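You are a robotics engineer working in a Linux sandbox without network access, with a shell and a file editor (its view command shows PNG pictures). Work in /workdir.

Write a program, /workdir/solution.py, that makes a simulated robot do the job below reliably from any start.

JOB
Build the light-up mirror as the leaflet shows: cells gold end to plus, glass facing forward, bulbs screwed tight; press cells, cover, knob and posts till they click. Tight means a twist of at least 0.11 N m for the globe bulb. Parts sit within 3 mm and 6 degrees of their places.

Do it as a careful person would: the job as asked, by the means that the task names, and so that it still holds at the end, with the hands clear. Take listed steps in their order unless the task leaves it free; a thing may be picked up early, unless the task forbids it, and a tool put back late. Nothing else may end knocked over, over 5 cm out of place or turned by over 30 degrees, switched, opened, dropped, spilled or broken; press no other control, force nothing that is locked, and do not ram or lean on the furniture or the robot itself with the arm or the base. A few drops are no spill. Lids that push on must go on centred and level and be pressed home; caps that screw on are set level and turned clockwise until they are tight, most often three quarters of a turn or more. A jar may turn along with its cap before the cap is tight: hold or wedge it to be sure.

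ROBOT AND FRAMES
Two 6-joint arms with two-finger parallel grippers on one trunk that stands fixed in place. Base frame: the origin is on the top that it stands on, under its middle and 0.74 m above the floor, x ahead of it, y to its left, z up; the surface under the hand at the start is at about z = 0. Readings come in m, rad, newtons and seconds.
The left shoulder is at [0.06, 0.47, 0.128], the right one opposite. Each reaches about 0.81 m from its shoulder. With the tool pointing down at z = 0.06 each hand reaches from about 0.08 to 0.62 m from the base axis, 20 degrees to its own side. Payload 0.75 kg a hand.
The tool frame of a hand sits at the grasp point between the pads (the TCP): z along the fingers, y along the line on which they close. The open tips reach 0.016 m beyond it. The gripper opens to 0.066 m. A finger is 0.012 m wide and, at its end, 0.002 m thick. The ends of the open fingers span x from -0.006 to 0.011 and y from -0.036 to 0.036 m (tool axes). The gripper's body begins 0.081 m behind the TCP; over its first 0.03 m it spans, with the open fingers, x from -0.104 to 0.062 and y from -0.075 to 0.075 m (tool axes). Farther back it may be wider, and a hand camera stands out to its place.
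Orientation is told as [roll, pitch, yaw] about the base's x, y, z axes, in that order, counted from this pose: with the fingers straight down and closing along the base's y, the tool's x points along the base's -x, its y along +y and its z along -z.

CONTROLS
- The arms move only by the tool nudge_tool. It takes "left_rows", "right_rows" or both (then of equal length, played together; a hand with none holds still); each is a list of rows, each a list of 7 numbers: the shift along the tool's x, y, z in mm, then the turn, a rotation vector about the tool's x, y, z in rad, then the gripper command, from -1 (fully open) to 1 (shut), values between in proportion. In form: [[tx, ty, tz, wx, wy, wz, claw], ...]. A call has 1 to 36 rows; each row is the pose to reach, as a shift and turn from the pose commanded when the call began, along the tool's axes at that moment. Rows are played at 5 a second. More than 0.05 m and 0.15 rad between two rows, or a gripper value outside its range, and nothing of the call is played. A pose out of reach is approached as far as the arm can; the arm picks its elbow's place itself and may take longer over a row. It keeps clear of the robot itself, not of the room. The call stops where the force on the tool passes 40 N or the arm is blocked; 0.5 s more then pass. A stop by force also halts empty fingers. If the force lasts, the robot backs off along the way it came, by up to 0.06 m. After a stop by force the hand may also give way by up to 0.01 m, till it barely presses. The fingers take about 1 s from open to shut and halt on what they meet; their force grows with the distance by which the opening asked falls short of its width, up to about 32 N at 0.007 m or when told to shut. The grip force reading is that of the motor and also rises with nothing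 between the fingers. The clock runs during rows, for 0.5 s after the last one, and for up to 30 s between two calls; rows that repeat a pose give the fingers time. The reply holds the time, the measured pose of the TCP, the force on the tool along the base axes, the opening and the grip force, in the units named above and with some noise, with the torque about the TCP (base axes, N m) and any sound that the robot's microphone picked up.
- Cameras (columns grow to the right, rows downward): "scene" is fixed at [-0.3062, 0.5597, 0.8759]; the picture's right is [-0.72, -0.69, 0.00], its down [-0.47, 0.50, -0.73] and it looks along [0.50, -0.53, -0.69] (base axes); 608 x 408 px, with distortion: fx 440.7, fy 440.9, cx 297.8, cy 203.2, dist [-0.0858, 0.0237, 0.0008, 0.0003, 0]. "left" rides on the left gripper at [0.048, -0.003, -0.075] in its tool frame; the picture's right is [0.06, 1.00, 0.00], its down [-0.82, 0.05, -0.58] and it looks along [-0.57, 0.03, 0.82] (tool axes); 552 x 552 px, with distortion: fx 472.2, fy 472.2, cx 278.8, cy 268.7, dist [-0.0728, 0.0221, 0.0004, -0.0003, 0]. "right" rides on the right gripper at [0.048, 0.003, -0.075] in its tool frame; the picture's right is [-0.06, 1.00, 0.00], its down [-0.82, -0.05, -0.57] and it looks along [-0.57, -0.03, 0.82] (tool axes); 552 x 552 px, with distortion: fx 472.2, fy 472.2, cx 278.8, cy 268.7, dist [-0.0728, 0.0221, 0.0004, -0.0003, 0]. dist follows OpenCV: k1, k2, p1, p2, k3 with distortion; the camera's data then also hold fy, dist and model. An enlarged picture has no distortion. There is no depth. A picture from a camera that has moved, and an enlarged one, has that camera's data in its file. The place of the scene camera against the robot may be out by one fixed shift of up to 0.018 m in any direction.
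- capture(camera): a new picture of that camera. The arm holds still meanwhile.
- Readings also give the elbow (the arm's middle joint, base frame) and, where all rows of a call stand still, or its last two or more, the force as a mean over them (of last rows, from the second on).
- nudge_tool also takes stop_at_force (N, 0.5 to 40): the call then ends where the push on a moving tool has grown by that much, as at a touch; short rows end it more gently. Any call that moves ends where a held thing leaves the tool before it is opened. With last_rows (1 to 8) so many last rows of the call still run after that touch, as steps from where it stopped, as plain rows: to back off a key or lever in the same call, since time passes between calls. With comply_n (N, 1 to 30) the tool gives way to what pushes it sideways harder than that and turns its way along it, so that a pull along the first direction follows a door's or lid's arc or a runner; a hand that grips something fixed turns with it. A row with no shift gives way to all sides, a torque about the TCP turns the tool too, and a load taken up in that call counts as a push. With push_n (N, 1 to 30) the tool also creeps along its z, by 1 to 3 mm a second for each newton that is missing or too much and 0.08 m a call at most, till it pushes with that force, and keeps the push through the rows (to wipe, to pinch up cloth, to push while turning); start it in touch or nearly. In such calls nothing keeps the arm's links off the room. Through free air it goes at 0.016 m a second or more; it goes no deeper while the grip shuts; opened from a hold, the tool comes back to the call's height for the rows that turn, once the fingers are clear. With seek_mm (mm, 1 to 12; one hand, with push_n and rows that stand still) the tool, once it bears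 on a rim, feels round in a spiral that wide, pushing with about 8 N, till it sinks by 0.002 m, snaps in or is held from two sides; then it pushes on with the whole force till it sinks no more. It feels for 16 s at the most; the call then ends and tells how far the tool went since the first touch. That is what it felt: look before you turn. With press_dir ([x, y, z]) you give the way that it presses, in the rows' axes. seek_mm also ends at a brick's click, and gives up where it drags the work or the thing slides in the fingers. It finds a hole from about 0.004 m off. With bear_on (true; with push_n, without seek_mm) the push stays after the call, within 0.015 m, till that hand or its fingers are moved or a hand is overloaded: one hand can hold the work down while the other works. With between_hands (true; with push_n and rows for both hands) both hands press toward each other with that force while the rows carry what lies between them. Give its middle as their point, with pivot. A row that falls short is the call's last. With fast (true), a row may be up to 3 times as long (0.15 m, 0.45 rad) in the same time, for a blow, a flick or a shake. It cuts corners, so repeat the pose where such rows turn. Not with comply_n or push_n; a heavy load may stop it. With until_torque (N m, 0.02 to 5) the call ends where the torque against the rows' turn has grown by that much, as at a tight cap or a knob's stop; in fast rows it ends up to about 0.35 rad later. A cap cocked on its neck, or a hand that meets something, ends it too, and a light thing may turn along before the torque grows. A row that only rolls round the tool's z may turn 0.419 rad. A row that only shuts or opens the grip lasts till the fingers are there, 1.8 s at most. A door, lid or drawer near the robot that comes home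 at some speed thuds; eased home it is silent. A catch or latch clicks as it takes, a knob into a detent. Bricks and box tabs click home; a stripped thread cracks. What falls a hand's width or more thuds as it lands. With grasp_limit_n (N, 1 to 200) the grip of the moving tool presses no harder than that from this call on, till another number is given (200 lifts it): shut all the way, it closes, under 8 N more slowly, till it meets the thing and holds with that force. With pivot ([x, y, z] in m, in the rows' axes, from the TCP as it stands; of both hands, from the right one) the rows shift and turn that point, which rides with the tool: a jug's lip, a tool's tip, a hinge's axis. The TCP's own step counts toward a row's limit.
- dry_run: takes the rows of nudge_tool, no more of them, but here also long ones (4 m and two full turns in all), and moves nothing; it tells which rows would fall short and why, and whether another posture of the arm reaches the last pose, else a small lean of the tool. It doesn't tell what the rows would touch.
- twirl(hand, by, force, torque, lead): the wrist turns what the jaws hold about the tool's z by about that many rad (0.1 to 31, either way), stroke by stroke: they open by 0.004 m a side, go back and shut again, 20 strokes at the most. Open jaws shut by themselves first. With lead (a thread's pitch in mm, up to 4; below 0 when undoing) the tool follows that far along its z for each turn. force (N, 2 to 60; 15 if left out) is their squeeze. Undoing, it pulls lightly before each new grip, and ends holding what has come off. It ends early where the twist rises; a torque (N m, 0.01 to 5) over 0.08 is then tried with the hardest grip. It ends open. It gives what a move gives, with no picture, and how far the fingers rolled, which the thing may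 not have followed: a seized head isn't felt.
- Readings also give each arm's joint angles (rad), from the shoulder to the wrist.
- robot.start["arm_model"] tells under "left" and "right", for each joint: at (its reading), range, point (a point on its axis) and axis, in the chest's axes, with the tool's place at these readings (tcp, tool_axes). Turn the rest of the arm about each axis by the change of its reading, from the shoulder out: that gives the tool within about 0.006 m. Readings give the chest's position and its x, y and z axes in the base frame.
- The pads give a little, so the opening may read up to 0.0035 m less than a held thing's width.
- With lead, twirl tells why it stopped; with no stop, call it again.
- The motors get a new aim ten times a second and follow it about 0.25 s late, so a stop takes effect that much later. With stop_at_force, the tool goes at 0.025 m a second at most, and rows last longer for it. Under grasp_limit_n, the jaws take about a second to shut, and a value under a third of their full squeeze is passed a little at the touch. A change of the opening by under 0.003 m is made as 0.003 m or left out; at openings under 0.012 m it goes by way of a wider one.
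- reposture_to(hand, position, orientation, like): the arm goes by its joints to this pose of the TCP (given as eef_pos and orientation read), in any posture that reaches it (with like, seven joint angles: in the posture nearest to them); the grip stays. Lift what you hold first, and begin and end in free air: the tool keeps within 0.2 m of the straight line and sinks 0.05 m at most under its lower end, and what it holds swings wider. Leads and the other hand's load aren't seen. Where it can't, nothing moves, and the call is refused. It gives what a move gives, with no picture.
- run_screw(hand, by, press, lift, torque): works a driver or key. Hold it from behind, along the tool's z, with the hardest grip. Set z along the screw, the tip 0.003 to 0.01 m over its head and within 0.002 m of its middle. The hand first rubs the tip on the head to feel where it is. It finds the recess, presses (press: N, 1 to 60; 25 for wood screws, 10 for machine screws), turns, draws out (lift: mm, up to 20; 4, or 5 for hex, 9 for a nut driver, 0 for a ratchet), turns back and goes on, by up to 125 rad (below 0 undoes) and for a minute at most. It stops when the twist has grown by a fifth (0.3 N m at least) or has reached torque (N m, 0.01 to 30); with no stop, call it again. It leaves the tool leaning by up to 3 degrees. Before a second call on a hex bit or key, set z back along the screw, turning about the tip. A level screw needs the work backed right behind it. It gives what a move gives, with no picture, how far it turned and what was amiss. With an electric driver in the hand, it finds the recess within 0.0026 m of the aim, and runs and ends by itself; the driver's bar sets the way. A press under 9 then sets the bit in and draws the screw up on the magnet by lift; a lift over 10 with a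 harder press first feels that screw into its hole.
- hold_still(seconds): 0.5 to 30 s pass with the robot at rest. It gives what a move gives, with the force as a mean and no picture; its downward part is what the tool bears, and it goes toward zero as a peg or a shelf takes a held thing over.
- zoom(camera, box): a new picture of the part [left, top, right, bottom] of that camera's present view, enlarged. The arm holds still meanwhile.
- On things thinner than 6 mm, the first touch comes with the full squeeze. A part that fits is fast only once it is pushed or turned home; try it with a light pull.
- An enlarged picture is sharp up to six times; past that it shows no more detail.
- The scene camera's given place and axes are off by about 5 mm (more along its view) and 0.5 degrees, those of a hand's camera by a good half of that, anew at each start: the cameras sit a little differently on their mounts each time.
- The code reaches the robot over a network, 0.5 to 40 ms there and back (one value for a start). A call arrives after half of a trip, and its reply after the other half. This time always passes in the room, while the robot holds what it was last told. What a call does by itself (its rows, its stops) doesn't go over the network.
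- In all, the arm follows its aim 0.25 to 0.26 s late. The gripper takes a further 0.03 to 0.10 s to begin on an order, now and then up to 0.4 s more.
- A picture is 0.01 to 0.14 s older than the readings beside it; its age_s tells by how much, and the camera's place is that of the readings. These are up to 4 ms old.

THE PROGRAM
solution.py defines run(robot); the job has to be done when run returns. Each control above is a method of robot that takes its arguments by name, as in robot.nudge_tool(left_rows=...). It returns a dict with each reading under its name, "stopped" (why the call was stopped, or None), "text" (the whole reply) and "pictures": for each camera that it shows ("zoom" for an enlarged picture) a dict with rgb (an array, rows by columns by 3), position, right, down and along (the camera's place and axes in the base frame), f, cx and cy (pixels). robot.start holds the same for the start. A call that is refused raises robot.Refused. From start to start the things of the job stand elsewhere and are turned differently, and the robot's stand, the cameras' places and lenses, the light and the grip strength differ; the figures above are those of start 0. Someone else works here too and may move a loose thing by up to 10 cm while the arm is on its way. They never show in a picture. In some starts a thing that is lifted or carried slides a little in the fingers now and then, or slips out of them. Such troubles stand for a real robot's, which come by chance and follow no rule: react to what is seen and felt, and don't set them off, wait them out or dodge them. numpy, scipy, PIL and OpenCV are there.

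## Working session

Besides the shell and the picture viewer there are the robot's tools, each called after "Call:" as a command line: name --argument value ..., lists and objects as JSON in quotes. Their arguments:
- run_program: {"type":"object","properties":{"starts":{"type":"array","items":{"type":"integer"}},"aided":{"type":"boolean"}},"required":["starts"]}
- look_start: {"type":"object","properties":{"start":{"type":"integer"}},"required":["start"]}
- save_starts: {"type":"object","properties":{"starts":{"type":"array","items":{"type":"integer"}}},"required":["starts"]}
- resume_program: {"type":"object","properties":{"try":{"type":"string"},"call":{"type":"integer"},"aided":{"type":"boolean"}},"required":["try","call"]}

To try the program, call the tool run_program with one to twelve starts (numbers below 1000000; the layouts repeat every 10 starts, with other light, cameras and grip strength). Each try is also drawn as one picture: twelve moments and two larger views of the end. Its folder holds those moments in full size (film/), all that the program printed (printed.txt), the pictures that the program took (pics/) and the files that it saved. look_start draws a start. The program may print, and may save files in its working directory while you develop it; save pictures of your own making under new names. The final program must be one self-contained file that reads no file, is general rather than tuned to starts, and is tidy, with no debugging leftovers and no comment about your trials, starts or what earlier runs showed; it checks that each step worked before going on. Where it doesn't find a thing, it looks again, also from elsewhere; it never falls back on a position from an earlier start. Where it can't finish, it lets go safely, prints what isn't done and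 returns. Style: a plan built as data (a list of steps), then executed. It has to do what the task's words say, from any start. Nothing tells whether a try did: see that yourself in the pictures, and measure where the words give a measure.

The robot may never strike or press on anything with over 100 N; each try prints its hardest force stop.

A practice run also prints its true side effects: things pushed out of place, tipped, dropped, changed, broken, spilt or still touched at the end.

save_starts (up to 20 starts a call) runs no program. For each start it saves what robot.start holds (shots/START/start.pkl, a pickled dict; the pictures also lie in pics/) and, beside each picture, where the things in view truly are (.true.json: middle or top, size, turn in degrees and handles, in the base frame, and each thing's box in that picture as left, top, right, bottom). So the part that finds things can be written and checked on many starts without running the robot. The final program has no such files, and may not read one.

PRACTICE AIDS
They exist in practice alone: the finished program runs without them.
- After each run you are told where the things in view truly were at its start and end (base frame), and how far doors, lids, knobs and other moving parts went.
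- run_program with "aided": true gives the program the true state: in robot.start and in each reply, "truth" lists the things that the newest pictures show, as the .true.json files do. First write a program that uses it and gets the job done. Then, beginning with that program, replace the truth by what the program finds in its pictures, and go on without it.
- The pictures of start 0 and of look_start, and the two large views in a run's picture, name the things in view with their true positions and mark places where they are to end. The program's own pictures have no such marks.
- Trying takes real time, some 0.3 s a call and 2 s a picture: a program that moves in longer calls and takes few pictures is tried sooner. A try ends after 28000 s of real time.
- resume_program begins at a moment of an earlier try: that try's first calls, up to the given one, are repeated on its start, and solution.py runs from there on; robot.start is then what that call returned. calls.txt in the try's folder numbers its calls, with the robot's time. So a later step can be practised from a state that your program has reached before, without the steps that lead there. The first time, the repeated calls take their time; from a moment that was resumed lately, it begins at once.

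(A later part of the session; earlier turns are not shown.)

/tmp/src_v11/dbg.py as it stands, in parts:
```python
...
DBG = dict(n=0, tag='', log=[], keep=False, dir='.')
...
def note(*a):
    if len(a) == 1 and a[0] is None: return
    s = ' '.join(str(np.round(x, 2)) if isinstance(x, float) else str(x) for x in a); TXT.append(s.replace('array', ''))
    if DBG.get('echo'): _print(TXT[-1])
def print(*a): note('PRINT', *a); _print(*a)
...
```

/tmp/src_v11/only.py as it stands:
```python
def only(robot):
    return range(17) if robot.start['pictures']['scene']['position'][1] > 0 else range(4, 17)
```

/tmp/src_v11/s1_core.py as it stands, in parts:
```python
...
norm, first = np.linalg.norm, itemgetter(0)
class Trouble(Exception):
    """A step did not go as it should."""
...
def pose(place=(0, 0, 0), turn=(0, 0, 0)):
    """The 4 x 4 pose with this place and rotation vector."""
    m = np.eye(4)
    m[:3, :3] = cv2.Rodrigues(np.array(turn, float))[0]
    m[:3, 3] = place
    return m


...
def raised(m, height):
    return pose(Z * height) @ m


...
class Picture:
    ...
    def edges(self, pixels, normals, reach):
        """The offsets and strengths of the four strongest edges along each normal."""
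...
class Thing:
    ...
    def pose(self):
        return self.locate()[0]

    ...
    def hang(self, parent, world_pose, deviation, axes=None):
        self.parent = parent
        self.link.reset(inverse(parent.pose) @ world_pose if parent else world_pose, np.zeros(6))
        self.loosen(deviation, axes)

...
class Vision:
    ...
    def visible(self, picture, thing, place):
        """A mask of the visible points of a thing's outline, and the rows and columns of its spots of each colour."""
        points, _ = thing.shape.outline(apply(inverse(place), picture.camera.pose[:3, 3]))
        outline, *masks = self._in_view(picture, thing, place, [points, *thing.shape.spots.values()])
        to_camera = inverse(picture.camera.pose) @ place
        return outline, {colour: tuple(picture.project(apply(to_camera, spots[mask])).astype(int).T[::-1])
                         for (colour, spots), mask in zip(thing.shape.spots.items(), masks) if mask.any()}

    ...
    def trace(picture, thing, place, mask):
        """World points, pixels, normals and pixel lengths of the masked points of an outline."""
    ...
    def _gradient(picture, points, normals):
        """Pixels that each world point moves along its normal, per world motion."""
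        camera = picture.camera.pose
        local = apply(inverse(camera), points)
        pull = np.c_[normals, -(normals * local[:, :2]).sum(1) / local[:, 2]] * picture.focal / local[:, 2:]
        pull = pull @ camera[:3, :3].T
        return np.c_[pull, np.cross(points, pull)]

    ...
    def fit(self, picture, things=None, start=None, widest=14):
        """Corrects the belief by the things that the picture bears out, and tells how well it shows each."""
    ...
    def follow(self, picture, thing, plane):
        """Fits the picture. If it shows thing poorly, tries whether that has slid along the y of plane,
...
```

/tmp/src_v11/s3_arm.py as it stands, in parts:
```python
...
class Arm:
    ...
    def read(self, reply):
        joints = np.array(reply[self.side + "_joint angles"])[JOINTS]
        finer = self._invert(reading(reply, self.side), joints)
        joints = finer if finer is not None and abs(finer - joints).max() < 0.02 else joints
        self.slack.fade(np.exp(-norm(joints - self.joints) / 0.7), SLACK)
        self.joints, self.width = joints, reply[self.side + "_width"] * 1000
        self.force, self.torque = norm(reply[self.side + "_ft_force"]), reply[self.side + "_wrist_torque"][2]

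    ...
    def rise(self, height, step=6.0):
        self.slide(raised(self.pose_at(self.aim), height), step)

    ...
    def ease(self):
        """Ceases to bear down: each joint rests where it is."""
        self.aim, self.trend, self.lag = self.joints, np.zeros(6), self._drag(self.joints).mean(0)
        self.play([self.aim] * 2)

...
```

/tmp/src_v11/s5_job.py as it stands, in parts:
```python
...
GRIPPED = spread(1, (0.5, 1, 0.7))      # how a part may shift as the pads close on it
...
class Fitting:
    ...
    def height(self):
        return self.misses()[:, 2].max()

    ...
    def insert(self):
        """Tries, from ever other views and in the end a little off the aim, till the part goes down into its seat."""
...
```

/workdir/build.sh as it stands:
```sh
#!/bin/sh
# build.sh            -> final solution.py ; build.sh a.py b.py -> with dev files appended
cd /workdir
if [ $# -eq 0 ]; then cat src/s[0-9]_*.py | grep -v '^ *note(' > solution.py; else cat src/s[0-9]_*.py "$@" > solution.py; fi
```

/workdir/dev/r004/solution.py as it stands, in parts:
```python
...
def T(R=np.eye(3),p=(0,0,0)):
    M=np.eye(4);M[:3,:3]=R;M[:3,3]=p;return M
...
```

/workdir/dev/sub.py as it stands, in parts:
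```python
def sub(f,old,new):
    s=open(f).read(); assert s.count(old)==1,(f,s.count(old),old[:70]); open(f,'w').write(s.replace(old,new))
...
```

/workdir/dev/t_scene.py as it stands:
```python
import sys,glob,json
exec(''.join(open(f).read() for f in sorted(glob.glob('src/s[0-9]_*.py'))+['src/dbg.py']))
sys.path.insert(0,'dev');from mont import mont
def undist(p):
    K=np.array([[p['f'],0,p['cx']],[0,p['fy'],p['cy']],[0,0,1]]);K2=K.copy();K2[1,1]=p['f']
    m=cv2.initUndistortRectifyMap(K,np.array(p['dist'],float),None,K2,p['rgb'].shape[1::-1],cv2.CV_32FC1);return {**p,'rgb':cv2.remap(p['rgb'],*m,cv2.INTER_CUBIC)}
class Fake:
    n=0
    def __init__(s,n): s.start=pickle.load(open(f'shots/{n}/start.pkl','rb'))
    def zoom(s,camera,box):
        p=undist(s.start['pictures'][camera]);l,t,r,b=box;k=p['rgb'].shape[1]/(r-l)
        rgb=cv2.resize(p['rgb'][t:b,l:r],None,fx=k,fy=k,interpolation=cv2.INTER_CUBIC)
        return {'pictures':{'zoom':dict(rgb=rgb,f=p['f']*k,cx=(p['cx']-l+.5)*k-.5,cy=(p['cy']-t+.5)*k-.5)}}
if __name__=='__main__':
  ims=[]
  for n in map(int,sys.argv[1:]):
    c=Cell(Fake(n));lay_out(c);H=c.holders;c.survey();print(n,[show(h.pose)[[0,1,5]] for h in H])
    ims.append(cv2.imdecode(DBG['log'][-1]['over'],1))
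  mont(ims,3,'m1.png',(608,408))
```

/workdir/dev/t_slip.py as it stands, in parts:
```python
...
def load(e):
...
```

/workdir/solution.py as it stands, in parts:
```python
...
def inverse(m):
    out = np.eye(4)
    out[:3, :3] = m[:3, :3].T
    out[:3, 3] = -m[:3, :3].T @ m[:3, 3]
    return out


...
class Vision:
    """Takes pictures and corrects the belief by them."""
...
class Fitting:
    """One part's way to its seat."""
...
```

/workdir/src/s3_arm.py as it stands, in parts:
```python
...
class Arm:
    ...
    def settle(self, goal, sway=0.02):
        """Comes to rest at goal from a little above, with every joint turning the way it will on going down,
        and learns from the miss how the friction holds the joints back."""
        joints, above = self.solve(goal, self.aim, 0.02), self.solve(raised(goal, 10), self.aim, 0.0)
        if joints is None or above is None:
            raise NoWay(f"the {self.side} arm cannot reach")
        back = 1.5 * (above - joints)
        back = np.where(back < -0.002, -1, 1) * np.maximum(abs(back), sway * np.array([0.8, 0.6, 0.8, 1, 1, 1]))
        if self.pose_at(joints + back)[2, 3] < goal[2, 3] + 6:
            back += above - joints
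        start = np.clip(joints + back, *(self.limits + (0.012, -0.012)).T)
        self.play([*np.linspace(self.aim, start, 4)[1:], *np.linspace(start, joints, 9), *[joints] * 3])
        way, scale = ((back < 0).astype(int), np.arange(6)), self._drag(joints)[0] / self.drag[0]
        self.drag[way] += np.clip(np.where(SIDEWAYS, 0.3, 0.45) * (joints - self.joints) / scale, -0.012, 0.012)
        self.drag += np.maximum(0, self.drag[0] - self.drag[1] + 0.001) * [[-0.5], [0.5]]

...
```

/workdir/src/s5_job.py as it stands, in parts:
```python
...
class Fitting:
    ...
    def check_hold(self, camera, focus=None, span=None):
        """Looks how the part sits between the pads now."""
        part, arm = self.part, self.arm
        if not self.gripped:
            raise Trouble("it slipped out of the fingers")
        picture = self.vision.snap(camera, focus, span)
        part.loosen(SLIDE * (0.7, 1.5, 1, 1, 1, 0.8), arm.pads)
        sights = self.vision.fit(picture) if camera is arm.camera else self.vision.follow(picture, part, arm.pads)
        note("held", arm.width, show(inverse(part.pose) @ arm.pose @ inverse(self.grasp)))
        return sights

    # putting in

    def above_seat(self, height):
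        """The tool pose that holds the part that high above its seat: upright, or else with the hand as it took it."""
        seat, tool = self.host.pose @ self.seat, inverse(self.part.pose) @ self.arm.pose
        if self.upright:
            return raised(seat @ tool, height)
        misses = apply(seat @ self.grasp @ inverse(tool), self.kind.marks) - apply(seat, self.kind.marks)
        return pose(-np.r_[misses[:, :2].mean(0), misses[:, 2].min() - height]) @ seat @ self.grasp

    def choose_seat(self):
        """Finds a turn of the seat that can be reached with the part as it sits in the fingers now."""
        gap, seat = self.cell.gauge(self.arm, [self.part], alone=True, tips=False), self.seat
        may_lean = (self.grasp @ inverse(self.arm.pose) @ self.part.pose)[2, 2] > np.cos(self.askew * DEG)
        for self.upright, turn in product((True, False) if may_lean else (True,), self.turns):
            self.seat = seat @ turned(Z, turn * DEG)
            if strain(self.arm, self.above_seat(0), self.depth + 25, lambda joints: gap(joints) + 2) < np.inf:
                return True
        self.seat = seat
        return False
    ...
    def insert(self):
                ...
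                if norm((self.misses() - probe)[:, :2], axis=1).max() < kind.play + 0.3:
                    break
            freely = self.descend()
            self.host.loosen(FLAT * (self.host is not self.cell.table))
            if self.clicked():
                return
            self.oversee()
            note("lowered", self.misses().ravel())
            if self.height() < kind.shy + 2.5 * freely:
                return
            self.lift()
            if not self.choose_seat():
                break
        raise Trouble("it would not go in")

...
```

```bash
cd /workdir && cat > /tmp/zs.py <<'E'
import glob,re,numpy as np,collections
Z=collections.defaultdict(list)
for f in sorted(glob.glob('runs/03[1-79]/*/printed.txt')):
    for l in open(f):
        if ' steady' in l:
            m=re.findall(r'\[([^\]]*)\]',l)
            try: v=np.array(m[0].replace(',',' ').split(),float).reshape(-1,3)
            except Exception as e: continue
            Z[f.split('/')[1]].append((v[:,2].mean(),f))
for k,v in Z.items():
    z=np.array([a for a,_ in v]); print(k,len(z),np.percentile(z,[0,1,50,99,99.9,100]).round(1),[(round(a,1),f.split('/')[2]) for a,f in v if a>4][:12])
E
python /tmp/zs.py; grep -m3 steady runs/032/*/printed.txt | head -5
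```

```text
grep: runs/032/*/printed.txt: No such file or directory
```

```bash
cd /workdir && ls runs | tail -50; cat dev/txt.sh
```

```text
033_start70
033_start71
033_start72
033_start73
033_start74
033_start75
033_start76
033_start77
034_start82
034_start83
034_start84
034_start85
034_start86
034_start87
034_start88
034_start89
034_start90
034_start91
034_start92
034_start93
035_start70
036_start30
036_start68
036_start71
036_start73
036_start76
036_start77
036_start85
036_start86
037_start51
037_start52
037_start54
037_start55
037_start58
037_start59
037_start68
037_start85
038_start100
038_start101
038_start102
038_start103
038_start104
038_start105
038_start94
038_start95
038_start96
038_start97
038_start98
038_start99
039_start98
#!/bin/sh
# txt.sh RUN [from-pattern] : dbg text without picture lines
f=$(ls -d /workdir/runs/$1* | head -1)/dbg.txt
sed -n "/${2:-==}/,\$p" $f | grep -v '^  #' | grep -v '^  File\|^    [ a-zA-Z~^]\|^Traceback' | sed 's/  */ /g' | cut -c1-${3:-150}
```

```bash
cd /workdir && sed -i "s#runs/03\[1-79\]/\*/printed.txt#runs/03[1-79]_*/dbg.txt#; s#f.split('/')\[1\]\]#f.split('/')[1][:3]]#; s#f.split('/')\[2\]#f.split('/')[1][9:]#" /tmp/zs.py && python /tmp/zs.py; grep -m3 steady runs/032_start70/dbg.txt; df -h /workdir | tail -1
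```

```text
031 618 [-4.2 -3.3 -0.2  2.6  3.6  3.8] []
032 770 [-4.5 -3.6 -0.2  2.4  3.5  4.6] [(np.float64(4.6), '73')]
033 588 [-5.9 -3.8 -0.2  3.   4.4  5.2] [(np.float64(5.2), '72')]
035 5 [-1.8 -1.8  0.2  0.5  0.6  0.6] []
036 552 [-25.3  -4.6  -0.3  13.5  20.4  20.8] [(np.float64(4.1), '30'), (np.float64(20.8), '76'), (np.float64(20.2), '76'), (np.float64(19.2), '76'), (np.float64(17.2), '76'), (np.float64(16.4), '76'), (np.float64(14.2), '76'), (np.float64(12.9), '76'), (np.float64(10.8), '76')]
037 47 [-3.  -2.8 -0.5  0.9  1.   1. ] []
039 34 [-2.4 -2.4 -0.7  1.   1.   1. ] []
   steady [ 0.53 -1.94 -1.41] [-1.05  1.69  3.67 -4.73  1.23  1.05]
   steady [-0.44 -1.48 -0.88] [-3.89 -0.38  4.02  6.43  0.55 -3.33]
   steady [-0.13 -0.66 -0.38] [-1.96 -1.24  2.97  2.91 -1.69 -1.36]
/dev/vda        252G   17G   66G  20% /
```

```bash
cd /workdir && cat > /tmp/e12.py <<'E'
import sys; sys.path.insert(0,'dev')
from sub import *
sub(k,'''                undo()
        return sights


class Hunt:''','''                undo()
        return sights

    def sag(self, picture, thing):
        """How far a thing hangs lower than is believed, going only by the edges that would show it; or 0."""
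        tallies = []
        for drop in range(-1, 27):
            place = raised(thing.pose, -drop)
            if (outline := self.visible(picture, thing, place)[0]).sum() < 8:
                return 0
            points, pixels, normals, lengths = self.trace(picture, thing, place, outline)
            moved = abs(self._gradient(picture, points, normals)[:, 2])
            telling = lengths * (moved * norm(points - picture.camera.pose[:3, 3], axis=1) > 0.35 * picture.focal)
            offsets, strengths = picture.edges(pixels, normals, 4)
            hits = ((abs(offsets) < np.maximum(1.3, 0.65 * moved)[:, None]) & (strengths > 0)).any(1)
            tallies.append((telling @ (hits - 0.5), telling.sum(), drop))
        score, length, drop = max(tallies)
        return drop if score > 0.1 * length and score - max(tallies[:4])[0] > 0.15 * length + 10 else 0


class Hunt:''')
sub(j,'''        sights = self.vision.fit(picture) if camera is arm.camera else self.vision.follow(picture, part, arm.pads)
''','''        sights = self.vision.fit(picture) if camera is arm.camera else self.vision.follow(picture, part, arm.pads)
        if camera is not arm.camera and (sag := self.vision.sag(picture, part)):
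            note("sag", sag)
            part.hang(arm, raised(part.pose, -sag), GRIPPED, arm.pads)
            sights = self.vision.fit(picture)
''')
sub(j,"if self.height() < kind.shy + 2.5 * freely:","if self.height() < max(kind.shy + 2.5 * freely, self.depth / 10):")
sub(a,'''        way, scale = ((back < 0)''','''        if self.pose[2, 3] > goal[2, 3] + 7:
            self.ease()
            self.rise(20)
            raise Trouble(f"the {self.side} hand was held up")
        way, scale = ((back < 0)''')
E
python /tmp/e12.py && sh build.sh src/dbg.py && cat > dev/t_sag.py <<'E'
exec(open('dev/t_slip.py').read().split("if __name__")[0])
import collections,time
C=collections.defaultdict(lambda:np.zeros(5,int)); g=np.random.default_rng(0); T=[]
for run in sys.argv[1:]:
    for e in pickle.load(open(f'runs/{run}/log.pkl','rb')):
        if e['what'] or not any(t[3] in('left','right') for t in e['things']): continue
        held,pic=load(e); t,side,good=held
        if e['cam'] in(side,'scene') or e['f']>1000: continue
        t0=time.time(); s=V.sag(pic,t); T.append(time.time()-t0)
        if s: print('FP',run,e['n'],t.name,s,good,flush=True)
        d=g.uniform(5,22); t.link.anchor=raised(t.link.anchor,d); s2=V.sag(pic,t)
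        C[t.name]+=(1,s>0,abs(s2-d)<2.5,s2>0 and abs(s2-d)>=2.5,s2==0)
for k_,v in C.items(): print(k_,v)
print(np.mean(T))
E
export OMP_NUM_THREADS=1 OPENBLAS_NUM_THREADS=1; ls -d runs/03[12]_* | tr '\n' ' '; (timeout 500 python dev/t_sag.py $(ls runs | grep '^032_' | head -8) > /tmp/sagA.txt 2>&1 &  timeout 500 python dev/t_sag.py $(ls runs | grep '^031_' | tail -8) > /tmp/sagB.txt 2>&1; wait); cat /tmp/sagA.txt /tmp/sagB.txt
```

```text
runs/031_start60 runs/031_start61 runs/031_start62 runs/031_start63 runs/031_start64 runs/031_start65 runs/031_start66 runs/031_start67 runs/031_start68 runs/031_start69 runs/032_start70 runs/032_start71 runs/032_start72 runs/032_start73 runs/032_start74 runs/032_start75 runs/032_start76 runs/032_start77 runs/032_start78 runs/032_start79 runs/032_start80 runs/032_start81 Traceback (most recent call last):
  File "/workdir/dev/t_sag.py", line 1, in <module>
    exec(open('dev/t_slip.py').read().split("if __name__")[0])
    ~~~~^^^^^^^^^^^^^^^^^^^^^^^^^^^^^^^^^^^^^^^^^^^^^^^^^^^^^^
  File "<string>", line 2
    exec(open('dev/t_scene.py').read().split("
                                             ^
SyntaxError: unterminated string literal (detected at line 2)
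Traceback (most recent call last):
  File "/workdir/dev/t_sag.py", line 1, in <module>
    exec(open('dev/t_slip.py').read().split("if __name__")[0])
    ~~~~^^^^^^^^^^^^^^^^^^^^^^^^^^^^^^^^^^^^^^^^^^^^^^^^^^^^^^
  File "<string>", line 2
    exec(open('dev/t_scene.py').read().split("
                                             ^
SyntaxError: unterminated string literal (detected at line 2)
```

```bash
cd /workdir && sed -i '1s/.*/exec(open("dev\/t_slip.py").read().split("\\nif __name__")[0])/' dev/t_sag.py; export OMP_NUM_THREADS=1 OPENBLAS_NUM_THREADS=1; (timeout 550 python dev/t_sag.py $(ls runs | grep '^032_' | head -8) > /tmp/sagA.txt 2>&1 &  timeout 550 python dev/t_sag.py $(ls runs | grep '^031_' | tail -8) > /tmp/sagB.txt 2>&1; wait); cat /tmp/sagA.txt /tmp/sagB.txt
```

```text
cell [28  0 28  0  0]
cover [20  0 19  0  1]
knob [24  0 22  0  2]
post [39  0 37  1  1]
mirror [37  0 36  0  1]
rail [24  0 24  0  0]
bulb [96  0 94  0  2]
magnifier [26  0 25  0  1]
0.23224407637200387
cell [32  0 32  0  0]
cover [20  0 17  1  2]
knob [24  0 22  0  2]
post [40  0 38  2  0]
mirror [37  0 33  4  0]
rail [24  0 23  0  1]
bulb [96  0 90  1  5]
magnifier [24  0 23  0  1]
0.24453785604098027
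```

```bash
cd /workdir && sed -n 80,133p src/dbg.py; cat src/only.py src/knob.py
```

```text
    st = {a: b for a, b in cell.robot.start.items() if a != 'pictures'}
    st['pictures'] = {n: {**p, 'rgb': p['rgb'].shape} if not isinstance(p['rgb'], tuple) else p for n, p in cell.robot.start['pictures'].items()}
    DBG.setdefault('states', {})[k] = dict(call=cell.robot.n, start=st, mean=cell.belief.mean.copy(), cov=cell.belief.cov.astype(np.float64).copy(),
        things=[(t.link.anchor.copy(), t.known, nodes.index(t.parent) if t.parent else None) for t in cell.things],
        arms=[{a: np.copy(getattr(arm, a)) if isinstance(getattr(arm, a), np.ndarray) else getattr(arm, a) for a in ARMKEYS} for arm in cell.arms],
        backdrop=[(p, s.corners) for p, s in cell.backdrop], casts=[np.median(c.casts, 0) for c in (cell.scene, *(a.camera for a in cell.arms))])
    pickle.dump(DBG['states'], open(DBG['dir'] + '/states.pkl', 'wb'))
def restore(cell, S):
    nodes = cell.things + cell.arms + [cell.table]
    cell.belief.mean, cell.belief.cov = S['mean'], S['cov']
    for t, (a, k, p) in zip(cell.things, S['things']): t.link.anchor, t.known, t.parent = a, k, (None if p is None else nodes[p])
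    for arm, d in zip(cell.arms, S['arms']): arm.__dict__.update(d)
    cell.backdrop = [(p, Solid(c)) for p, c in S['backdrop']]
    for c, v in zip((cell.scene, *(a.camera for a in cell.arms)), S.get('casts', ())): c.casts = [v]
STATE = None
def only(robot): return range(17)
_attempt, _bearings, _assign, _run = Fitting.attempt, get_bearings, assign, run
def attempt_(self):
    cell, k = self.cell, DBG['fittings'].index(self)
    if not self.tries: save_state(cell, k)
    DBG['tag'] = f"{k}{self.part.name}"; note('==', k, self.part.name, self.action, 'call', cell.robot.n, DBG.get('reply', {}).get('clock'))
    _attempt(self)
    if self.done: save_state(cell, k + 1)
    dump()
Fitting.attempt = attempt_
def assign(cell):
    DBG['fittings'] = fs = _assign(cell)
    for k, f in enumerate(fs): f.finished = bool(STATE and k < STATE['k'])
    return [f for k, f in enumerate(fs) if k in only(cell.robot) and not f.finished]
def get_bearings(cell):
    DBG['cell'] = cell
    if STATE: restore(cell, STATE)
    else: _bearings(cell); note([show(h.pose) for h in cell.holders])
def run(robot):
    t = time.time(); start, n = robot.start, 0
    if STATE:
        start, n = dict(STATE['start']), STATE['call']
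        start['pictures'] = {a: {**p, 'rgb': np.zeros(p['rgb'], np.uint8)} for a, p in start['pictures'].items()}
    try: _run(Counter(robot, start, n))
    except Exception as e: TXT.append(traceback.format_exc()); _print('EXC', DBG['tag'], repr(e))
    _print('real', int(time.time() - t), 'pics', DBG['n']); dump()
def tell(job, w):
    arm = job.arm; r = DBG['reply']
    return f"{w} j6 {arm.joints[5]:.2f} T {r[arm.side + '_wrist_torque'][2]} w {arm.width:.1f} {arm.pose[:3, 3] - (job.part.pose @ job.grasp)[:3, 3]}"
def keep_hunt(hunt, place):
    H = DBG.setdefault('hunts', [])
    H.append(dict(tag=DBG['tag'], name=hunt.part.name, pose=place, truth=DBG.get('last', {}).get('truth'), holders=[h.pose for h in hunt.cell.holders], nests=[h.pose @ p for h, p in hunt.cell.nests[hunt.part.name]], views=DBG.pop('views')))
    pickle.dump(H, open(DBG['dir'] + '/hunts.pkl', 'wb')); return len(H) - 1
_add = Hunt.add
def add_(self, picture):
    _add(self, picture); p, bodies, blots = self.views[-1]
    DBG.setdefault('views', []).append(dict(jpg=cv2.imencode('.jpg', p.rgb, [1, 96])[1], f=p.focal, cx=p.centre[0], cy=p.centre[1], pose=p.camera.pose, cast=p.cast, truth=DBG.get('last', {}).get('truth'), blots=blots.astype(np.float32),
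        bodies=[(m, [(s.corners.astype(np.float32), s.openings) for s in solids]) for m, solids in bodies]))
Hunt.add = add_


def only(robot): return range(8)


def only(robot): return (3,)
_allows = Arm.allows
def allows_(self, joints, margin):
    return _allows(self, joints, margin) and (margin != 0.08 or norm(apply(self._chain(joints)[0], PALM) - self.pivots[1]) > 166)
Arm.allows = allows_
```

```bash
cd /workdir && cat > src/slide.py <<'E'


def only(robot): return range(4, 8)
_viewpoints, _sag, _descend = Fitting.viewpoints, Vision.sag, Fitting.descend
def fake_slide(self, d):
    self.part.link.anchor = inverse(self.arm.pose) @ pose(Z * d) @ self.arm.pose @ self.part.link.anchor
    note("INDUCED", d, "blind", DBG.get('blind'))
def viewpoints_(self):
    k = DBG['fittings'].index(self); DBG['blind'] = False
    if self.tries == 1:
        DBG['blind'] = k == 5
        if k != 6: fake_slide(self, {4: 19, 5: 21, 7: 6}[k])
    return _viewpoints(self)
def descend_(self):
    if DBG['fittings'].index(self) == 6 and self.tries == 1 and not DBG.get('once'):
        DBG['once'] = DBG['blind'] = True; fake_slide(self, 9)
    return _descend(self)
Fitting.viewpoints, Fitting.descend = viewpoints_, descend_
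Vision.sag = lambda self, p, t: 0 if DBG.get('blind') else _sag(self, p, t)
E
sh build.sh src/dbg.py src/slide.py && python -c "import ast;ast.parse(open('solution.py').read())"
```

```text
(no output)
```

Call:
run_program --starts '[50,53,57,98]'

```text
start 50: the program ran to its end; ended at 576 s after 322 calls; force stops 0; side effects: none; picture: runs/040_start50/film.png
truly, at the start (base frame, m): mirror panel middle [0.176, 0.325, 0.066], turned -6.0 degrees; bulb rail middle [0.163, 0.202, 0.04], turned -6.0 degrees; round magnifier middle [0.17, 0.264, 0.055], turned -6.0 degrees; blue cell middle [0.153, -0.197, 0.031], turned -90.0 degrees; blue cell middle [0.153, -0.283, 0.031], turned -90.0 degrees; battery cover middle [0.079, -0.205, 0.033], turned -90.0 degrees; dimmer knob middle [0.079, -0.295, 0.031], turned -90.0 degrees; grooved post middle [0.085, 0.272, 0.084], turned -96.0 degrees; grooved post middle [0.254, 0.255, 0.084], turned -96.0 degrees; globe bulb middle [0.212, -0.2, 0.035], turned -90.0 degrees; globe bulb middle [0.212, -0.28, 0.035], turned -90.0 degrees; globe bulb middle [0.272, -0.2, 0.035], turned -90.0 degrees; globe bulb middle [0.272, -0.28, 0.035], turned -90.0 degrees; frame holder middle [0.17, 0.264, 0.012], turned -96.0 degrees; bulb holder middle [0.167, -0.24, 0.014], turned -90.0 degrees
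truly, at the end (base frame, m): mirror panel middle [0.222, -0.001, 0.09], turned -90.0 degrees; bulb rail middle [0.221, 0.0, 0.166], turned -90.0 degrees; round magnifier middle [0.169, 0.265, 0.055], turned -6.0 degrees; blue cell middle [0.153, -0.197, 0.031], turned -90.0 degrees; blue cell middle [0.153, -0.283, 0.031], turned -90.0 degrees; battery cover middle [0.079, -0.205, 0.033], turned -90.0 degrees; dimmer knob middle [0.079, -0.295, 0.031], turned -90.0 degrees; grooved post middle [0.221, 0.1, 0.084], turned -90.0 degrees; grooved post middle [0.221, -0.1, 0.084], turned -90.0 degrees; globe bulb middle [0.212, -0.2, 0.035], turned -90.0 degrees; globe bulb middle [0.212, -0.28, 0.035], turned -90.0 degrees; globe bulb middle [0.272, -0.2, 0.035], turned -90.0 degrees; globe bulb middle [0.272, -0.28, 0.035], turned -90.0 degrees; frame holder middle [0.169, 0.265, 0.012], turned -96.0 degrees; bulb holder middle [0.167, -0.24, 0.014], turned -90.0 degrees; mirror leaflet middle [0.434, 0.016, 0.133], turned -93.0 degrees
post: the left hand was held up
the mirror is built
real 607 pics 85

start 53: the program ran to its end; ended at 585 s after 333 calls; force stops 0; side effects: none; picture: runs/040_start53/film.png
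truly, at the start (base frame, m): mirror panel middle [0.147, 0.311, 0.066], turned 2.0 degrees; bulb rail middle [0.15, 0.187, 0.04], turned 2.0 degrees; round magnifier middle [0.149, 0.249, 0.055], turned 2.0 degrees; blue cell middle [0.163, -0.211, 0.031], turned -96.0 degrees; blue cell middle [0.154, -0.297, 0.031], turned -96.0 degrees; battery cover middle [0.088, -0.212, 0.033], turned -96.0 degrees; dimmer knob middle [0.079, -0.301, 0.031], turned -96.0 degrees; grooved post middle [0.064, 0.246, 0.084], turned -88.0 degrees; grooved post middle [0.234, 0.251, 0.084], turned -88.0 degrees; globe bulb middle [0.221, -0.22, 0.035], turned -96.0 degrees; globe bulb middle [0.212, -0.3, 0.035], turned -96.0 degrees; globe bulb middle [0.28, -0.226, 0.035], turned -96.0 degrees; globe bulb middle [0.272, -0.306, 0.035], turned -96.0 degrees; bulb holder middle [0.172, -0.255, 0.014], turned -96.0 degrees; frame holder middle [0.149, 0.249, 0.012], turned -88.0 degrees; purple pyjama shorts middle [0.21, -0.861, 0.033], its own corners (two of the hem, then the upper outer ends) [[0.159, -0.853, 0.001], [0.166, -0.972, 0.001], [0.274, -0.985, 0.005], [0.3, -0.835, 0.003]], the middle of its top edge [0.229, -0.94, 0.001], 18% lying open
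truly, at the end (base frame, m): mirror panel middle [0.222, -0.001, 0.09], turned -90.0 degrees; bulb rail middle [0.221, 0.0, 0.166], turned -90.0 degrees; round magnifier middle [0.149, 0.249, 0.055], turned 2.0 degrees; blue cell middle [0.163, -0.211, 0.031], turned -96.0 degrees; blue cell middle [0.154, -0.297, 0.031], turned -96.0 degrees; battery cover middle [0.088, -0.212, 0.033], turned -96.0 degrees; dimmer knob middle [0.079, -0.301, 0.031], turned -96.0 degrees; grooved post middle [0.221, 0.1, 0.084], turned -90.0 degrees; grooved post middle [0.221, -0.1, 0.084], turned -90.0 degrees; globe bulb middle [0.221, -0.22, 0.035], turned -96.0 degrees; globe bulb middle [0.212, -0.3, 0.035], turned -96.0 degrees; globe bulb middle [0.28, -0.226, 0.035], turned -96.0 degrees; globe bulb middle [0.272, -0.306, 0.035], turned -96.0 degrees; bulb holder middle [0.172, -0.255, 0.014], turned -96.0 degrees; frame holder middle [0.149, 0.249, 0.012], turned -88.0 degrees
post: the left hand was held up
post: the left hand was held up
the mirror is built
real 632 pics 93

start 57: the program ran to its end; ended at 496 s after 286 calls; force stops 0; side effects: none; picture: runs/040_start57/film.png
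truly, at the start (base frame, m): mirror panel middle [0.17, 0.326, 0.066], turned 4.0 degrees; bulb rail middle [0.18, 0.202, 0.04], turned 4.0 degrees; round magnifier middle [0.175, 0.264, 0.055], turned 4.0 degrees; blue cell middle [0.165, -0.209, 0.031], turned -96.0 degrees; blue cell middle [0.156, -0.295, 0.031], turned -96.0 degrees; battery cover middle [0.09, -0.21, 0.033], turned -96.0 degrees; dimmer knob middle [0.081, -0.299, 0.031], turned -96.0 degrees; grooved post middle [0.09, 0.257, 0.084], turned -86.0 degrees; grooved post middle [0.26, 0.27, 0.084], turned -86.0 degrees; globe bulb middle [0.223, -0.218, 0.035], turned -96.0 degrees; globe bulb middle [0.215, -0.298, 0.035], turned -96.0 degrees; globe bulb middle [0.283, -0.225, 0.035], turned -96.0 degrees; globe bulb middle [0.274, -0.304, 0.035], turned -96.0 degrees; mirror leaflet middle [0.443, 0.014, 0.133], turned -88.0 degrees; mirror plinth middle [0.176, 0.0, 0.021], turned -90.0 degrees; bulb holder middle [0.174, -0.254, 0.014], turned -96.0 degrees
truly, at the end (base frame, m): mirror panel middle [0.221, -0.001, 0.09], turned -90.0 degrees; bulb rail middle [0.221, 0.0, 0.166], turned -90.0 degrees; round magnifier middle [0.174, 0.265, 0.055], turned 4.0 degrees; blue cell middle [0.165, -0.209, 0.031], turned -96.0 degrees; blue cell middle [0.156, -0.295, 0.031], turned -96.0 degrees; battery cover middle [0.09, -0.21, 0.033], turned -96.0 degrees; dimmer knob middle [0.081, -0.299, 0.031], turned -96.0 degrees; grooved post middle [0.221, 0.1, 0.084], turned -90.0 degrees; grooved post middle [0.221, -0.1, 0.084], turned -90.0 degrees; globe bulb middle [0.223, -0.218, 0.035], turned -96.0 degrees; globe bulb middle [0.215, -0.298, 0.035], turned -96.0 degrees; globe bulb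 middle [0.283, -0.225, 0.035], turned -96.0 degrees; globe bulb middle [0.274, -0.304, 0.035], turned -96.0 degrees; frame holder middle [0.174, 0.265, 0.012], turned -86.0 degrees; bulb holder middle [0.174, -0.254, 0.014], turned -96.0 degrees; mirror leaflet middle [0.443, 0.014, 0.133], turned -88.0 degrees
the mirror is built
real 518 pics 79

start 98: the program ran to its end; ended at 660 s after 378 calls; force stops 0; side effects: none; picture: runs/040_start98/film.png
truly, at the start (base frame, m): mirror panel middle [0.183, 0.333, 0.066], turned -2.0 degrees; bulb rail middle [0.178, 0.209, 0.04], turned -2.0 degrees; round magnifier middle [0.18, 0.271, 0.055], turned -2.0 degrees; blue cell middle [0.163, -0.231, 0.031], turned -89.0 degrees; blue cell middle [0.165, -0.317, 0.031], turned -89.0 degrees; battery cover middle [0.089, -0.24, 0.033], turned -89.0 degrees; dimmer knob middle [0.091, -0.33, 0.031], turned -89.0 degrees; grooved post middle [0.095, 0.274, 0.084], turned -92.0 degrees; grooved post middle [0.265, 0.268, 0.084], turned -92.0 degrees; globe bulb middle [0.222, -0.232, 0.035], turned -89.0 degrees; globe bulb middle [0.224, -0.312, 0.035], turned -89.0 degrees; globe bulb middle [0.282, -0.231, 0.035], turned -89.0 degrees; globe bulb middle [0.284, -0.311, 0.035], turned -89.0 degrees; bulb holder middle [0.178, -0.273, 0.014], turned -89.0 degrees; frame holder middle [0.18, 0.271, 0.012], turned -92.0 degrees
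truly, at the end (base frame, m): mirror panel middle [0.221, -0.001, 0.09], turned -90.0 degrees; bulb rail middle [0.222, 0.0, 0.166], turned -90.0 degrees; round magnifier middle [0.18, 0.272, 0.055], turned -2.0 degrees; blue cell middle [0.163, -0.231, 0.031], turned -89.0 degrees; blue cell middle [0.165, -0.317, 0.031], turned -89.0 degrees; battery cover middle [0.089, -0.24, 0.033], turned -89.0 degrees; dimmer knob middle [0.091, -0.33, 0.031], turned -89.0 degrees; grooved post middle [0.221, 0.1, 0.084], turned -91.0 degrees; grooved post middle [0.221, -0.1, 0.084], turned -90.0 degrees; globe bulb middle [0.222, -0.232, 0.035], turned -89.0 degrees; globe bulb middle [0.224, -0.312, 0.035], turned -89.0 degrees; globe bulb middle [0.282, -0.231, 0.035], turned -89.0 degrees; globe bulb middle [0.284, -0.311, 0.035], turned -89.0 degrees; bulb holder middle [0.178, -0.273, 0.014], turned -89.0 degrees; frame holder middle [0.18, 0.272, 0.012], turned -92.0 degrees; mirror leaflet middle [0.436, 0.007, 0.133], turned -91.0 degrees
post: the left hand was held up
post: the left hand was held up
post: the left hand was held up
post: the left hand was held up
the mirror is built
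real 722 pics 104
```

```bash
cd /workdir; for s in 50 53 57; do echo "--- $s"; sh dev/txt.sh 040_start$s | grep '==\|INDUCED\|sag\|PRINT\|lowered\|left \['; done; echo --- 98; sh dev/txt.sh 040_start98 "== 5" 200| grep -v 'press\|down' | head -90
```

```text
--- 50
== 4 post press call 54 114.8
INDUCED 19 blind False
sag 23
lowered [-0.39 -4.25 1.04]
left [-0. -0.6 0. -0.5 0.1 -0.2]
== 5 post press call 125 231.8
INDUCED 21 blind True
PRINT post: the left hand was held up
== 5 post press call 155 288.6
left [-0.1 0.1 -0.1 -0. 0.1 -0.1]
== 6 mirror set call 198 363.9
INDUCED 9 blind True
lowered [ 3.73 -1.25 1.31 3.3 -1.26 -0.57]
left [ 0.3 0. -0.4 0.7 0.2 -0.1]
== 7 rail set call 264 468.9
INDUCED 6 blind False
lowered [-0.18 -0.36 -0.33 0.41 -0.36 -0.13]
left [ 0.1 -0.2 0.4 0.1 0.2 0.1]
PRINT the mirror is built
--- 53
== 4 post press call 53 111.0
INDUCED 19 blind False
sag 23
left [-0.1 0. -0.1 -0.2 0. -0. ]
== 5 post press call 116 219.8
INDUCED 21 blind True
PRINT post: the left hand was held up
== 5 post press call 145 275.9
PRINT post: the left hand was held up
== 5 post press call 163 308.9
sag 24
lowered [-0.37 -1.19 0.44]
left [ 0. -0.2 -0.2 -0.1 0.1 -0.1]
== 6 mirror set call 210 377.2
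INDUCED 9 blind True
lowered [ 0.62 -2.09 -0.56 0.35 -2.12 -3.71]
left [ 2.2 0. -0.7 0.6 -0.8 -0.3]
== 7 rail set call 277 485.9
INDUCED 6 blind False
lowered [ 0.97 10.3 -0.76 1.5 10.3 -0.93]
left [-0.6 0.2 0.2 0.1 -0.1 0.2]
PRINT the mirror is built
--- 57
== 4 post press call 53 112.5
INDUCED 19 blind False
sag 23
lowered [ 0.96 -7.39 1.94]
left [-0.1 -0.1 -0. -0.3 0.1 -0.1]
== 5 post press call 116 216.9
INDUCED 21 blind True
left [ 0.2 0.2 -0.2 -0. -0. 0.1]
== 6 mirror set call 169 301.1
INDUCED 9 blind True
lowered [-0.41 1.86 -0.27 -0.92 1.85 1.4 ]
left [ 0.5 0. -0.6 -0.2 -0.5 -0.3]
== 7 rail set call 231 394.1
INDUCED 6 blind False
lowered [-0.07 0.82 -0.28 0.06 0.82 0.72]
left [-0.6 0.4 0.3 0.1 0. 0.3]
PRINT the mirror is built
--- 98
grasp left 0/0 0.3 40 [ -0. -2.5 130. 127.3 127.3 0. ] [ 45. 100. 6. 0. 0. 0.]
 steady [ 0.24 -0.85 1.14] [-0.5 -0.1 -3.79 0.3 0.14 -2.46]
 steady [-0.07 -0.14 0.83] [-2.79 -0.02 -2.79 3.34 2.6 1.7 ]
fetch miss [-0.24 0.03 0.53]
at grasp [-0.35 -0.15 -1.11]
held 18.9 [-0.8 0.5 -1.7 0.1 0.4 0.4]
held 18.9 [-0.8 0.4 -1.9 0.1 0.4 0.3]
INDUCED 21 blind True
held 18.9 [ -1. 0.6 -24.8 0.1 0.4 0.2]
<run_path>.Trouble: the left hand was held up

PRINT post: the left hand was held up
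held 18.9 [ 0. 0.2 -25.3 -0. 0. 0.3]
held 18.9 [ 0.8 -5.1 -24.6 -2.6 -0.3 0.2]
<run_path>.Trouble: the left hand was held up

PRINT post: the left hand was held up
held 19.1 [ 1.4 -5.2 -26.5 -2.3 -0.6 0. ]
held 19.1 [ 2.1 -10.8 -24.6 -5.2 -0.9 -0.1]
<run_path>.Trouble: the left hand was held up

PRINT post: the left hand was held up
held 19.1 [ 2.5 -12.7 -24. -5.7 -1.1 -0.1]
held 19.1 [ 2.6 -14.2 -24.3 -6.9 -1.2 -0.3]
<run_path>.Trouble: the left hand was held up

PRINT post: the left hand was held up
held 19.1 [ 3.3 -17.6 -23.1 -8.3 -1.6 -0.4]
sag 23
held 19.1 [ 3.7 -17.6 -1.2 -8.5 -1.7 -0.5]
held 19.1 [ 3.5 -17.8 -1.3 -8.6 -1.6 -0.5]
 steady [-0.16 0.18 -0.99] [ 1.51 0.03 3.27 -1.69 -3.17 -1.58]
hover [ 0.04 0.46 25.61]
held 19.1 [ 3.2 -18.5 -0.8 -8.6 -1.6 -0.6]
lowered [ 0.11 -1.03 0.75]
 ! 240 nudge_tool {'heard': 'snap'}
left [-0. -0.3 0.2 -0.1 0. -0.6]
== 6 mirror set call 248 438.6
grasp left 10/10 2.46 24 [ -0. -1.1 105.3 122. 122. -10.7] [45. -0. 30. 0. 0. 0.]
 steady [-0.03 -0.71 1.91] [-0.26 -0.28 -6.52 2.74 4.97 -4.52]
fetch miss [-0.35 -0.72 1.73]
at grasp [-0.25 -0.07 -2.04]
held 5.0 [ 0.1 1.2 -2.5 0.2 -0.2 -0. ]
held 5.0 [ 0.5 2. -2.3 0.5 -0.3 0.1]
held 5.0 [ 0.4 0.2 -3.5 0.2 -0.2 0. ]
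held 5.0 [ 0.3 0.8 -3.3 0.6 -0.2 0. ]
 steady [ 2.6 1.04 -1. 1.43 1.03 -0.48] [-1.15 -0.89 3.73 -6.15 -1.87 3.33]
 steady [-0.55 -0.48 -2.07 -0.29 -0.48 -0.99] [ 1.9 8.51 -9.09 -1.46 6.36 0.36]
hover [ -0.52 -0.21 132.12 -0.3 -0.21 133.16]
INDUCED 9 blind True
held 5.0 [ 0.6 -0.6 -2.6 -0.4 -0.4 0.1]
lowered [-2.1 -2.07 0.67 -1.85 -2.08 -1.41]
left [ 3.2 -0. -0.3 -0.1 -1.6 -0.3]
== 7 rail set call 318 548.8
grasp left 1/0 2.38 50 [ 0. -2.5 22. 127.3 127.3 0. ] [ 45. 0. 150.2 0. 0. 0. ]
 steady [ 0.13 -1.16 1.83] [ 1.41 -3.53 -3.02 -0.03 0.37 2.46]
 steady [ 0.23 -0.27 0.94] [ 0.24 -1.85 -1.59 -0.88 1.55 0.9 ]
fetch miss [0.33 0.04 0.9 ]
at grasp [ 1.16 -0.44 -0.28]
held 31.7 [-0. -1.1 -0.6 0.1 -0.7 0.3]
held 31.7 [ 0.1 -2. 2.8 0.2 -0.8 0.2]
INDUCED 6 blind False
held 31.7 [-0.1 -2.3 3.4 0.2 -0.5 0.2]
held 31.7 [-0.1 -2.5 3.5 0.1 -0.5 0.1]
 steady [ 0.67 0.12 -1.87 0.57 0.11 -1.32] [-0.76 2.3 1.51 -1.13 -1.29 -0.41]
 steady [ 0.04 -0.65 0.06 -0.05 -0.65 -0.18] [-1.8 3.32 -5.45 4.95 2.44 -0.86]
hover [ 0.23 -0.54 14.11 -0.17 -0.54 14.15]
held 31.7 [-0.1 -2.4 3.5 0. -0.4 0.2]
lowered [ 0.41 -0.16 0.27 0.83 -0.16 0.08]
left [ 0.4 -0.2 0.3 -0. 0.1 0.1]
PRINT the mirror is built
```

```bash
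cd /workdir && sed -n '/== 4/,/== 5/p' runs/040_start57/dbg.txt | sed 's/  */ /g' | cut -c1-170 | tail -42; grep -h -A0 'lowered' runs/03[12]_*/dbg.txt | awk '{gsub(/[\[\]]/,""); if (NF==4 && ($3>3||$3<-3)) print}' | wc -l
```

```text
 #19 l plinth:210/1.00/1.00 bulb t:760/0.99/1.00 cell:169/0.77/0.64 cover:689/0.76/1.00 post:1322/0.89/1.00
held 19.0 [ 0.3 1.7 0.9 0.5 -0.1 0.5]
 #20 s plinth:2041/0.93/1.00 bulb t:256/1.00/1.00 frame :324/0.92/1.00 cell:22/1.00/1.00! bulb:120/0.95/0.65 bulb:132/0.96/1.00 bulb:23/1.00/1.00! post:964/0.93/1.00 rail
INDUCED 19 blind False
 #21 r plinth:1444/0.74/1.00 bulb t:332/1.00/0.60 cell:404/0.98/0.63 cover:134/1.00/1.00 post:1064/0.89/1.00
sag 23
 #22 r plinth:1440/0.75/1.00 bulb t:332/1.00/0.60 cell:405/1.00/0.63 cover:135/1.00/1.00 post:1343/0.98/1.00
held 19.0 [ 0.4 1. 0.8 0.2 -0.1 0. ]
 #23 r plinth:1532/0.79/1.00 post:1721/1.00/1.00
 #24 r plinth:1697/0.83/0.98 bulb t:210/0.93/1.00 frame :403/0.75/1.00 cell:332/0.95/0.59 bulb:363/0.99/0.56 bulb:221/0.97/1.00 post:1425/0.98/1.00 post:609/0.98/1.00 mir
held 19.0 [ 0.4 2.6 0.8 0.9 -0.2 0.2]
 #25 r plinth:2715/0.92/0.95 frame :525/0.99/1.00 bulb:251/1.00/0.50 post:1590/0.99/1.00 rail:408/1.00/1.00
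 steady [-0.99 0.2 -1.41] [ -0.52 8.73 -11.88 3.74 9.73 -1.49]
 steady [-0.08 0.43 -2.31] [ 1.78 1.11 5.11 -3.76 -3.86 3.37]
 #26 r plinth:2595/0.82/1.00 frame :298/0.97/1.00 bulb:331/1.00/0.56 post:1597/0.98/1.00 rail:48/1.00/1.00
hover [ 0.16 0.76 24.99]
 down [ 0.59 0.32 21.67] 0.33 []
 down [ 0.54 -0.04 16.27] 0.65 []
 down [-0.36 -0.03 8.95] -0.03 []
 down [-0.26 -0.16 1.92] 1.48 []
 down [ 0.01 -0.56 1.9 ] 2.98 []
 down [-0.11 -0.7 1.78] 4.41 []
 down [ 0.14 -1.1 1.77] 5.82 []
 down [ 0.59 -2.27 1.75] 7.21 []
 down [ 0.6 -2.92 1.73] 8.58 []
 down [ 1.2 -6.03 1.02] 9.5 []
 down [ 1.55 -7.03 1.12] 10.54 []
 down [ 2.05 -9.64 0.92] 11.39 []
 #27 r plinth:1570/0.84/1.00 bulb t:210/0.89/1.00 frame :396/0.51/1.00 cell:317/0.92/0.56 bulb:363/0.94/0.56 bulb:209/0.97/1.00 post:1528/0.94/1.00 post:643/0.97/1.00 mir
held 19.0 [ 0.5 0.3 0.1 -0.2 -0.2 0.1]
lowered [ 0.96 -7.39 1.94]
press 6 4.28 [-1.46 0.99 -0.06] []
press 9 7.81 [-1.46 1.4 -0.28] []
press 12 13.38 [-1.15 0.93 0.02] []
press 15 15.28 [-0.85 1.12 -0.11] []
press 18 24.54 [-0.85 0.92 -0.1 ] []
 ! 109 nudge_tool {'heard': 'snap'}
press 21 24.74 [-0.25 3.03 -1.36] ['snap']
 #28 l bulb t:1001/0.98/1.00 cell:329/0.92/0.77 cell:239/0.96/0.65 cover:702/0.76/1.00 bulb:110/0.98/0.78 bulb:112/0.83/1.00 bulb:154/0.92/0.74 bulb:97/0.84/1.00 post:886
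 #29 r plinth:1266/0.97/1.00 bulb t:223/0.83/1.00 bulb:486/1.00/0.56 post:1117/0.98/1.00
left [-0.1 -0.1 -0. -0.3 0.1 -0.1]
== 5 post press call 116 216.9
7
```

```bash
cd /workdir && sed -i 's/for drop in range(-1, 27):/for drop in range(-1, 36):/' src/s1_core.py && sh build.sh src/dbg.py && sed -i 's/g.uniform(5,22)/g.uniform(20,32)/' dev/t_sag.py; export OMP_NUM_THREADS=1 OPENBLAS_NUM_THREADS=1; (timeout 570 python dev/t_sag.py $(ls runs | grep '^032_' | tail -9) > /tmp/sagA.txt 2>&1 &  timeout 570 python dev/t_sag.py $(ls runs | grep '^031_' | tail -9) > /tmp/sagB.txt 2>&1; wait); cat /tmp/sagA.txt /tmp/sagB.txt
```

```text
cell [32  0 32  0  0]
cover [23  0 22  0  1]
knob [27  0 25  0  2]
post [41  0 33  3  5]
mirror [40  0 38  1  1]
rail [33  0 33  0  0]
bulb [108   0  90   0  18]
magnifier [29  0 28  0  1]
0.3559156416414736
cell [36  0 35  0  1]
cover [22  0 21  0  1]
knob [27  0 25  0  2]
post [46  0 36  5  5]
mirror [47  0 44  1  2]
rail [29  0 28  0  1]
bulb [108   0  92   0  16]
magnifier [27  0 26  0  1]
0.3672568170647872
```

```bash
cd /workdir && cat > /tmp/e13.py <<'E'
import sys; sys.path.insert(0,'dev')
from sub import *
sub(k,"        tallies = []\n","        tallies = [(-np.inf, 0, 0)]\n")
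sub(k,""".sum() < 8:
                return 0
""",""".sum() < 8:
                break
""")
sub(k,"max(tallies[:4])","max(tallies[:5])")
E
python /tmp/e13.py && sh build.sh src/dbg.py && sed -i 's/g.uniform(20,32)/g.uniform(5,25)/' dev/t_sag.py; export OMP_NUM_THREADS=1 OPENBLAS_NUM_THREADS=1; (timeout 570 python dev/t_sag.py $(ls runs | grep '^032_' | tail -10) > /tmp/sagA.txt 2>&1 &  timeout 570 python dev/t_sag.py $(ls runs | grep '^031_' | tail -9) > /tmp/sagB.txt 2>&1; wait); cat /tmp/sagA.txt /tmp/sagB.txt
```

```text
cell [36  0 36  0  0]
cover [26  0 24  0  2]
knob [30  0 29  0  1]
post [47  0 44  2  1]
mirror [45  0 40  4  1]
rail [36  0 36  0  0]
bulb [120   0 114   0   6]
magnifier [32  0 30  0  2]
0.3829770357378067
cell [36  0 36  0  0]
cover [22  0 20  0  2]
knob [27  0 26  0  1]
post [46  0 36  3  7]
mirror [47  0 43  3  1]
rail [29  0 27  0  2]
bulb [108   0 103   0   5]
magnifier [27  0 25  0  2]
0.3919039741594192
```

```bash
cd /workdir && sh build.sh && python /tmp/unused.py; awk 'length>120' solution.py; wc -l solution.py; grep -n "note(\|DBG\|traceback\|open(" solution.py; diff /tmp/final_v11.py solution.py; cp solution.py /tmp/final_v12.py; rm -rf /tmp/src_v12; cp -r src /tmp/src_v12
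```

```text
def run
undefined set()
2228 solution.py
677a678,693
>     def sag(self, picture, thing):
>         """How far a thing hangs lower than is believed, going only by the edges that would show it; or 0."""
>         tallies = [(-np.inf, 0, 0)]
>         for drop in range(-1, 36):
>             place = raised(thing.pose, -drop)
>             if (outline := self.visible(picture, thing, place)[0]).sum() < 8:
>                 break
>             points, pixels, normals, lengths = self.trace(picture, thing, place, outline)
>             moved = abs(self._gradient(picture, points, normals)[:, 2])
>             telling = lengths * (moved * norm(points - picture.camera.pose[:3, 3], axis=1) > 0.35 * picture.focal)
>             offsets, strengths = picture.edges(pixels, normals, 4)
>             hits = ((abs(offsets) < np.maximum(1.3, 0.65 * moved)[:, None]) & (strengths > 0)).any(1)
>             tallies.append((telling @ (hits - 0.5), telling.sum(), drop))
>         score, length, drop = max(tallies)
>         return drop if score > 0.1 * length and score - max(tallies[:5])[0] > 0.15 * length + 10 else 0
> 
1167a1184,1187
>         if self.pose[2, 3] > goal[2, 3] + 7:
>             self.ease()
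>             self.rise(20)
>             raise Trouble(f"the {self.side} hand was held up")
1970a1991,1993
>         if camera is not arm.camera and (sag := self.vision.sag(picture, part)):
>             part.hang(arm, raised(part.pose, -sag), GRIPPED, arm.pads)
>             sights = self.vision.fit(picture)
2051c2074
<             if self.height() < kind.shy + 2.5 * freely:
---
>             if self.height() < max(kind.shy + 2.5 * freely, self.depth / 10):
```

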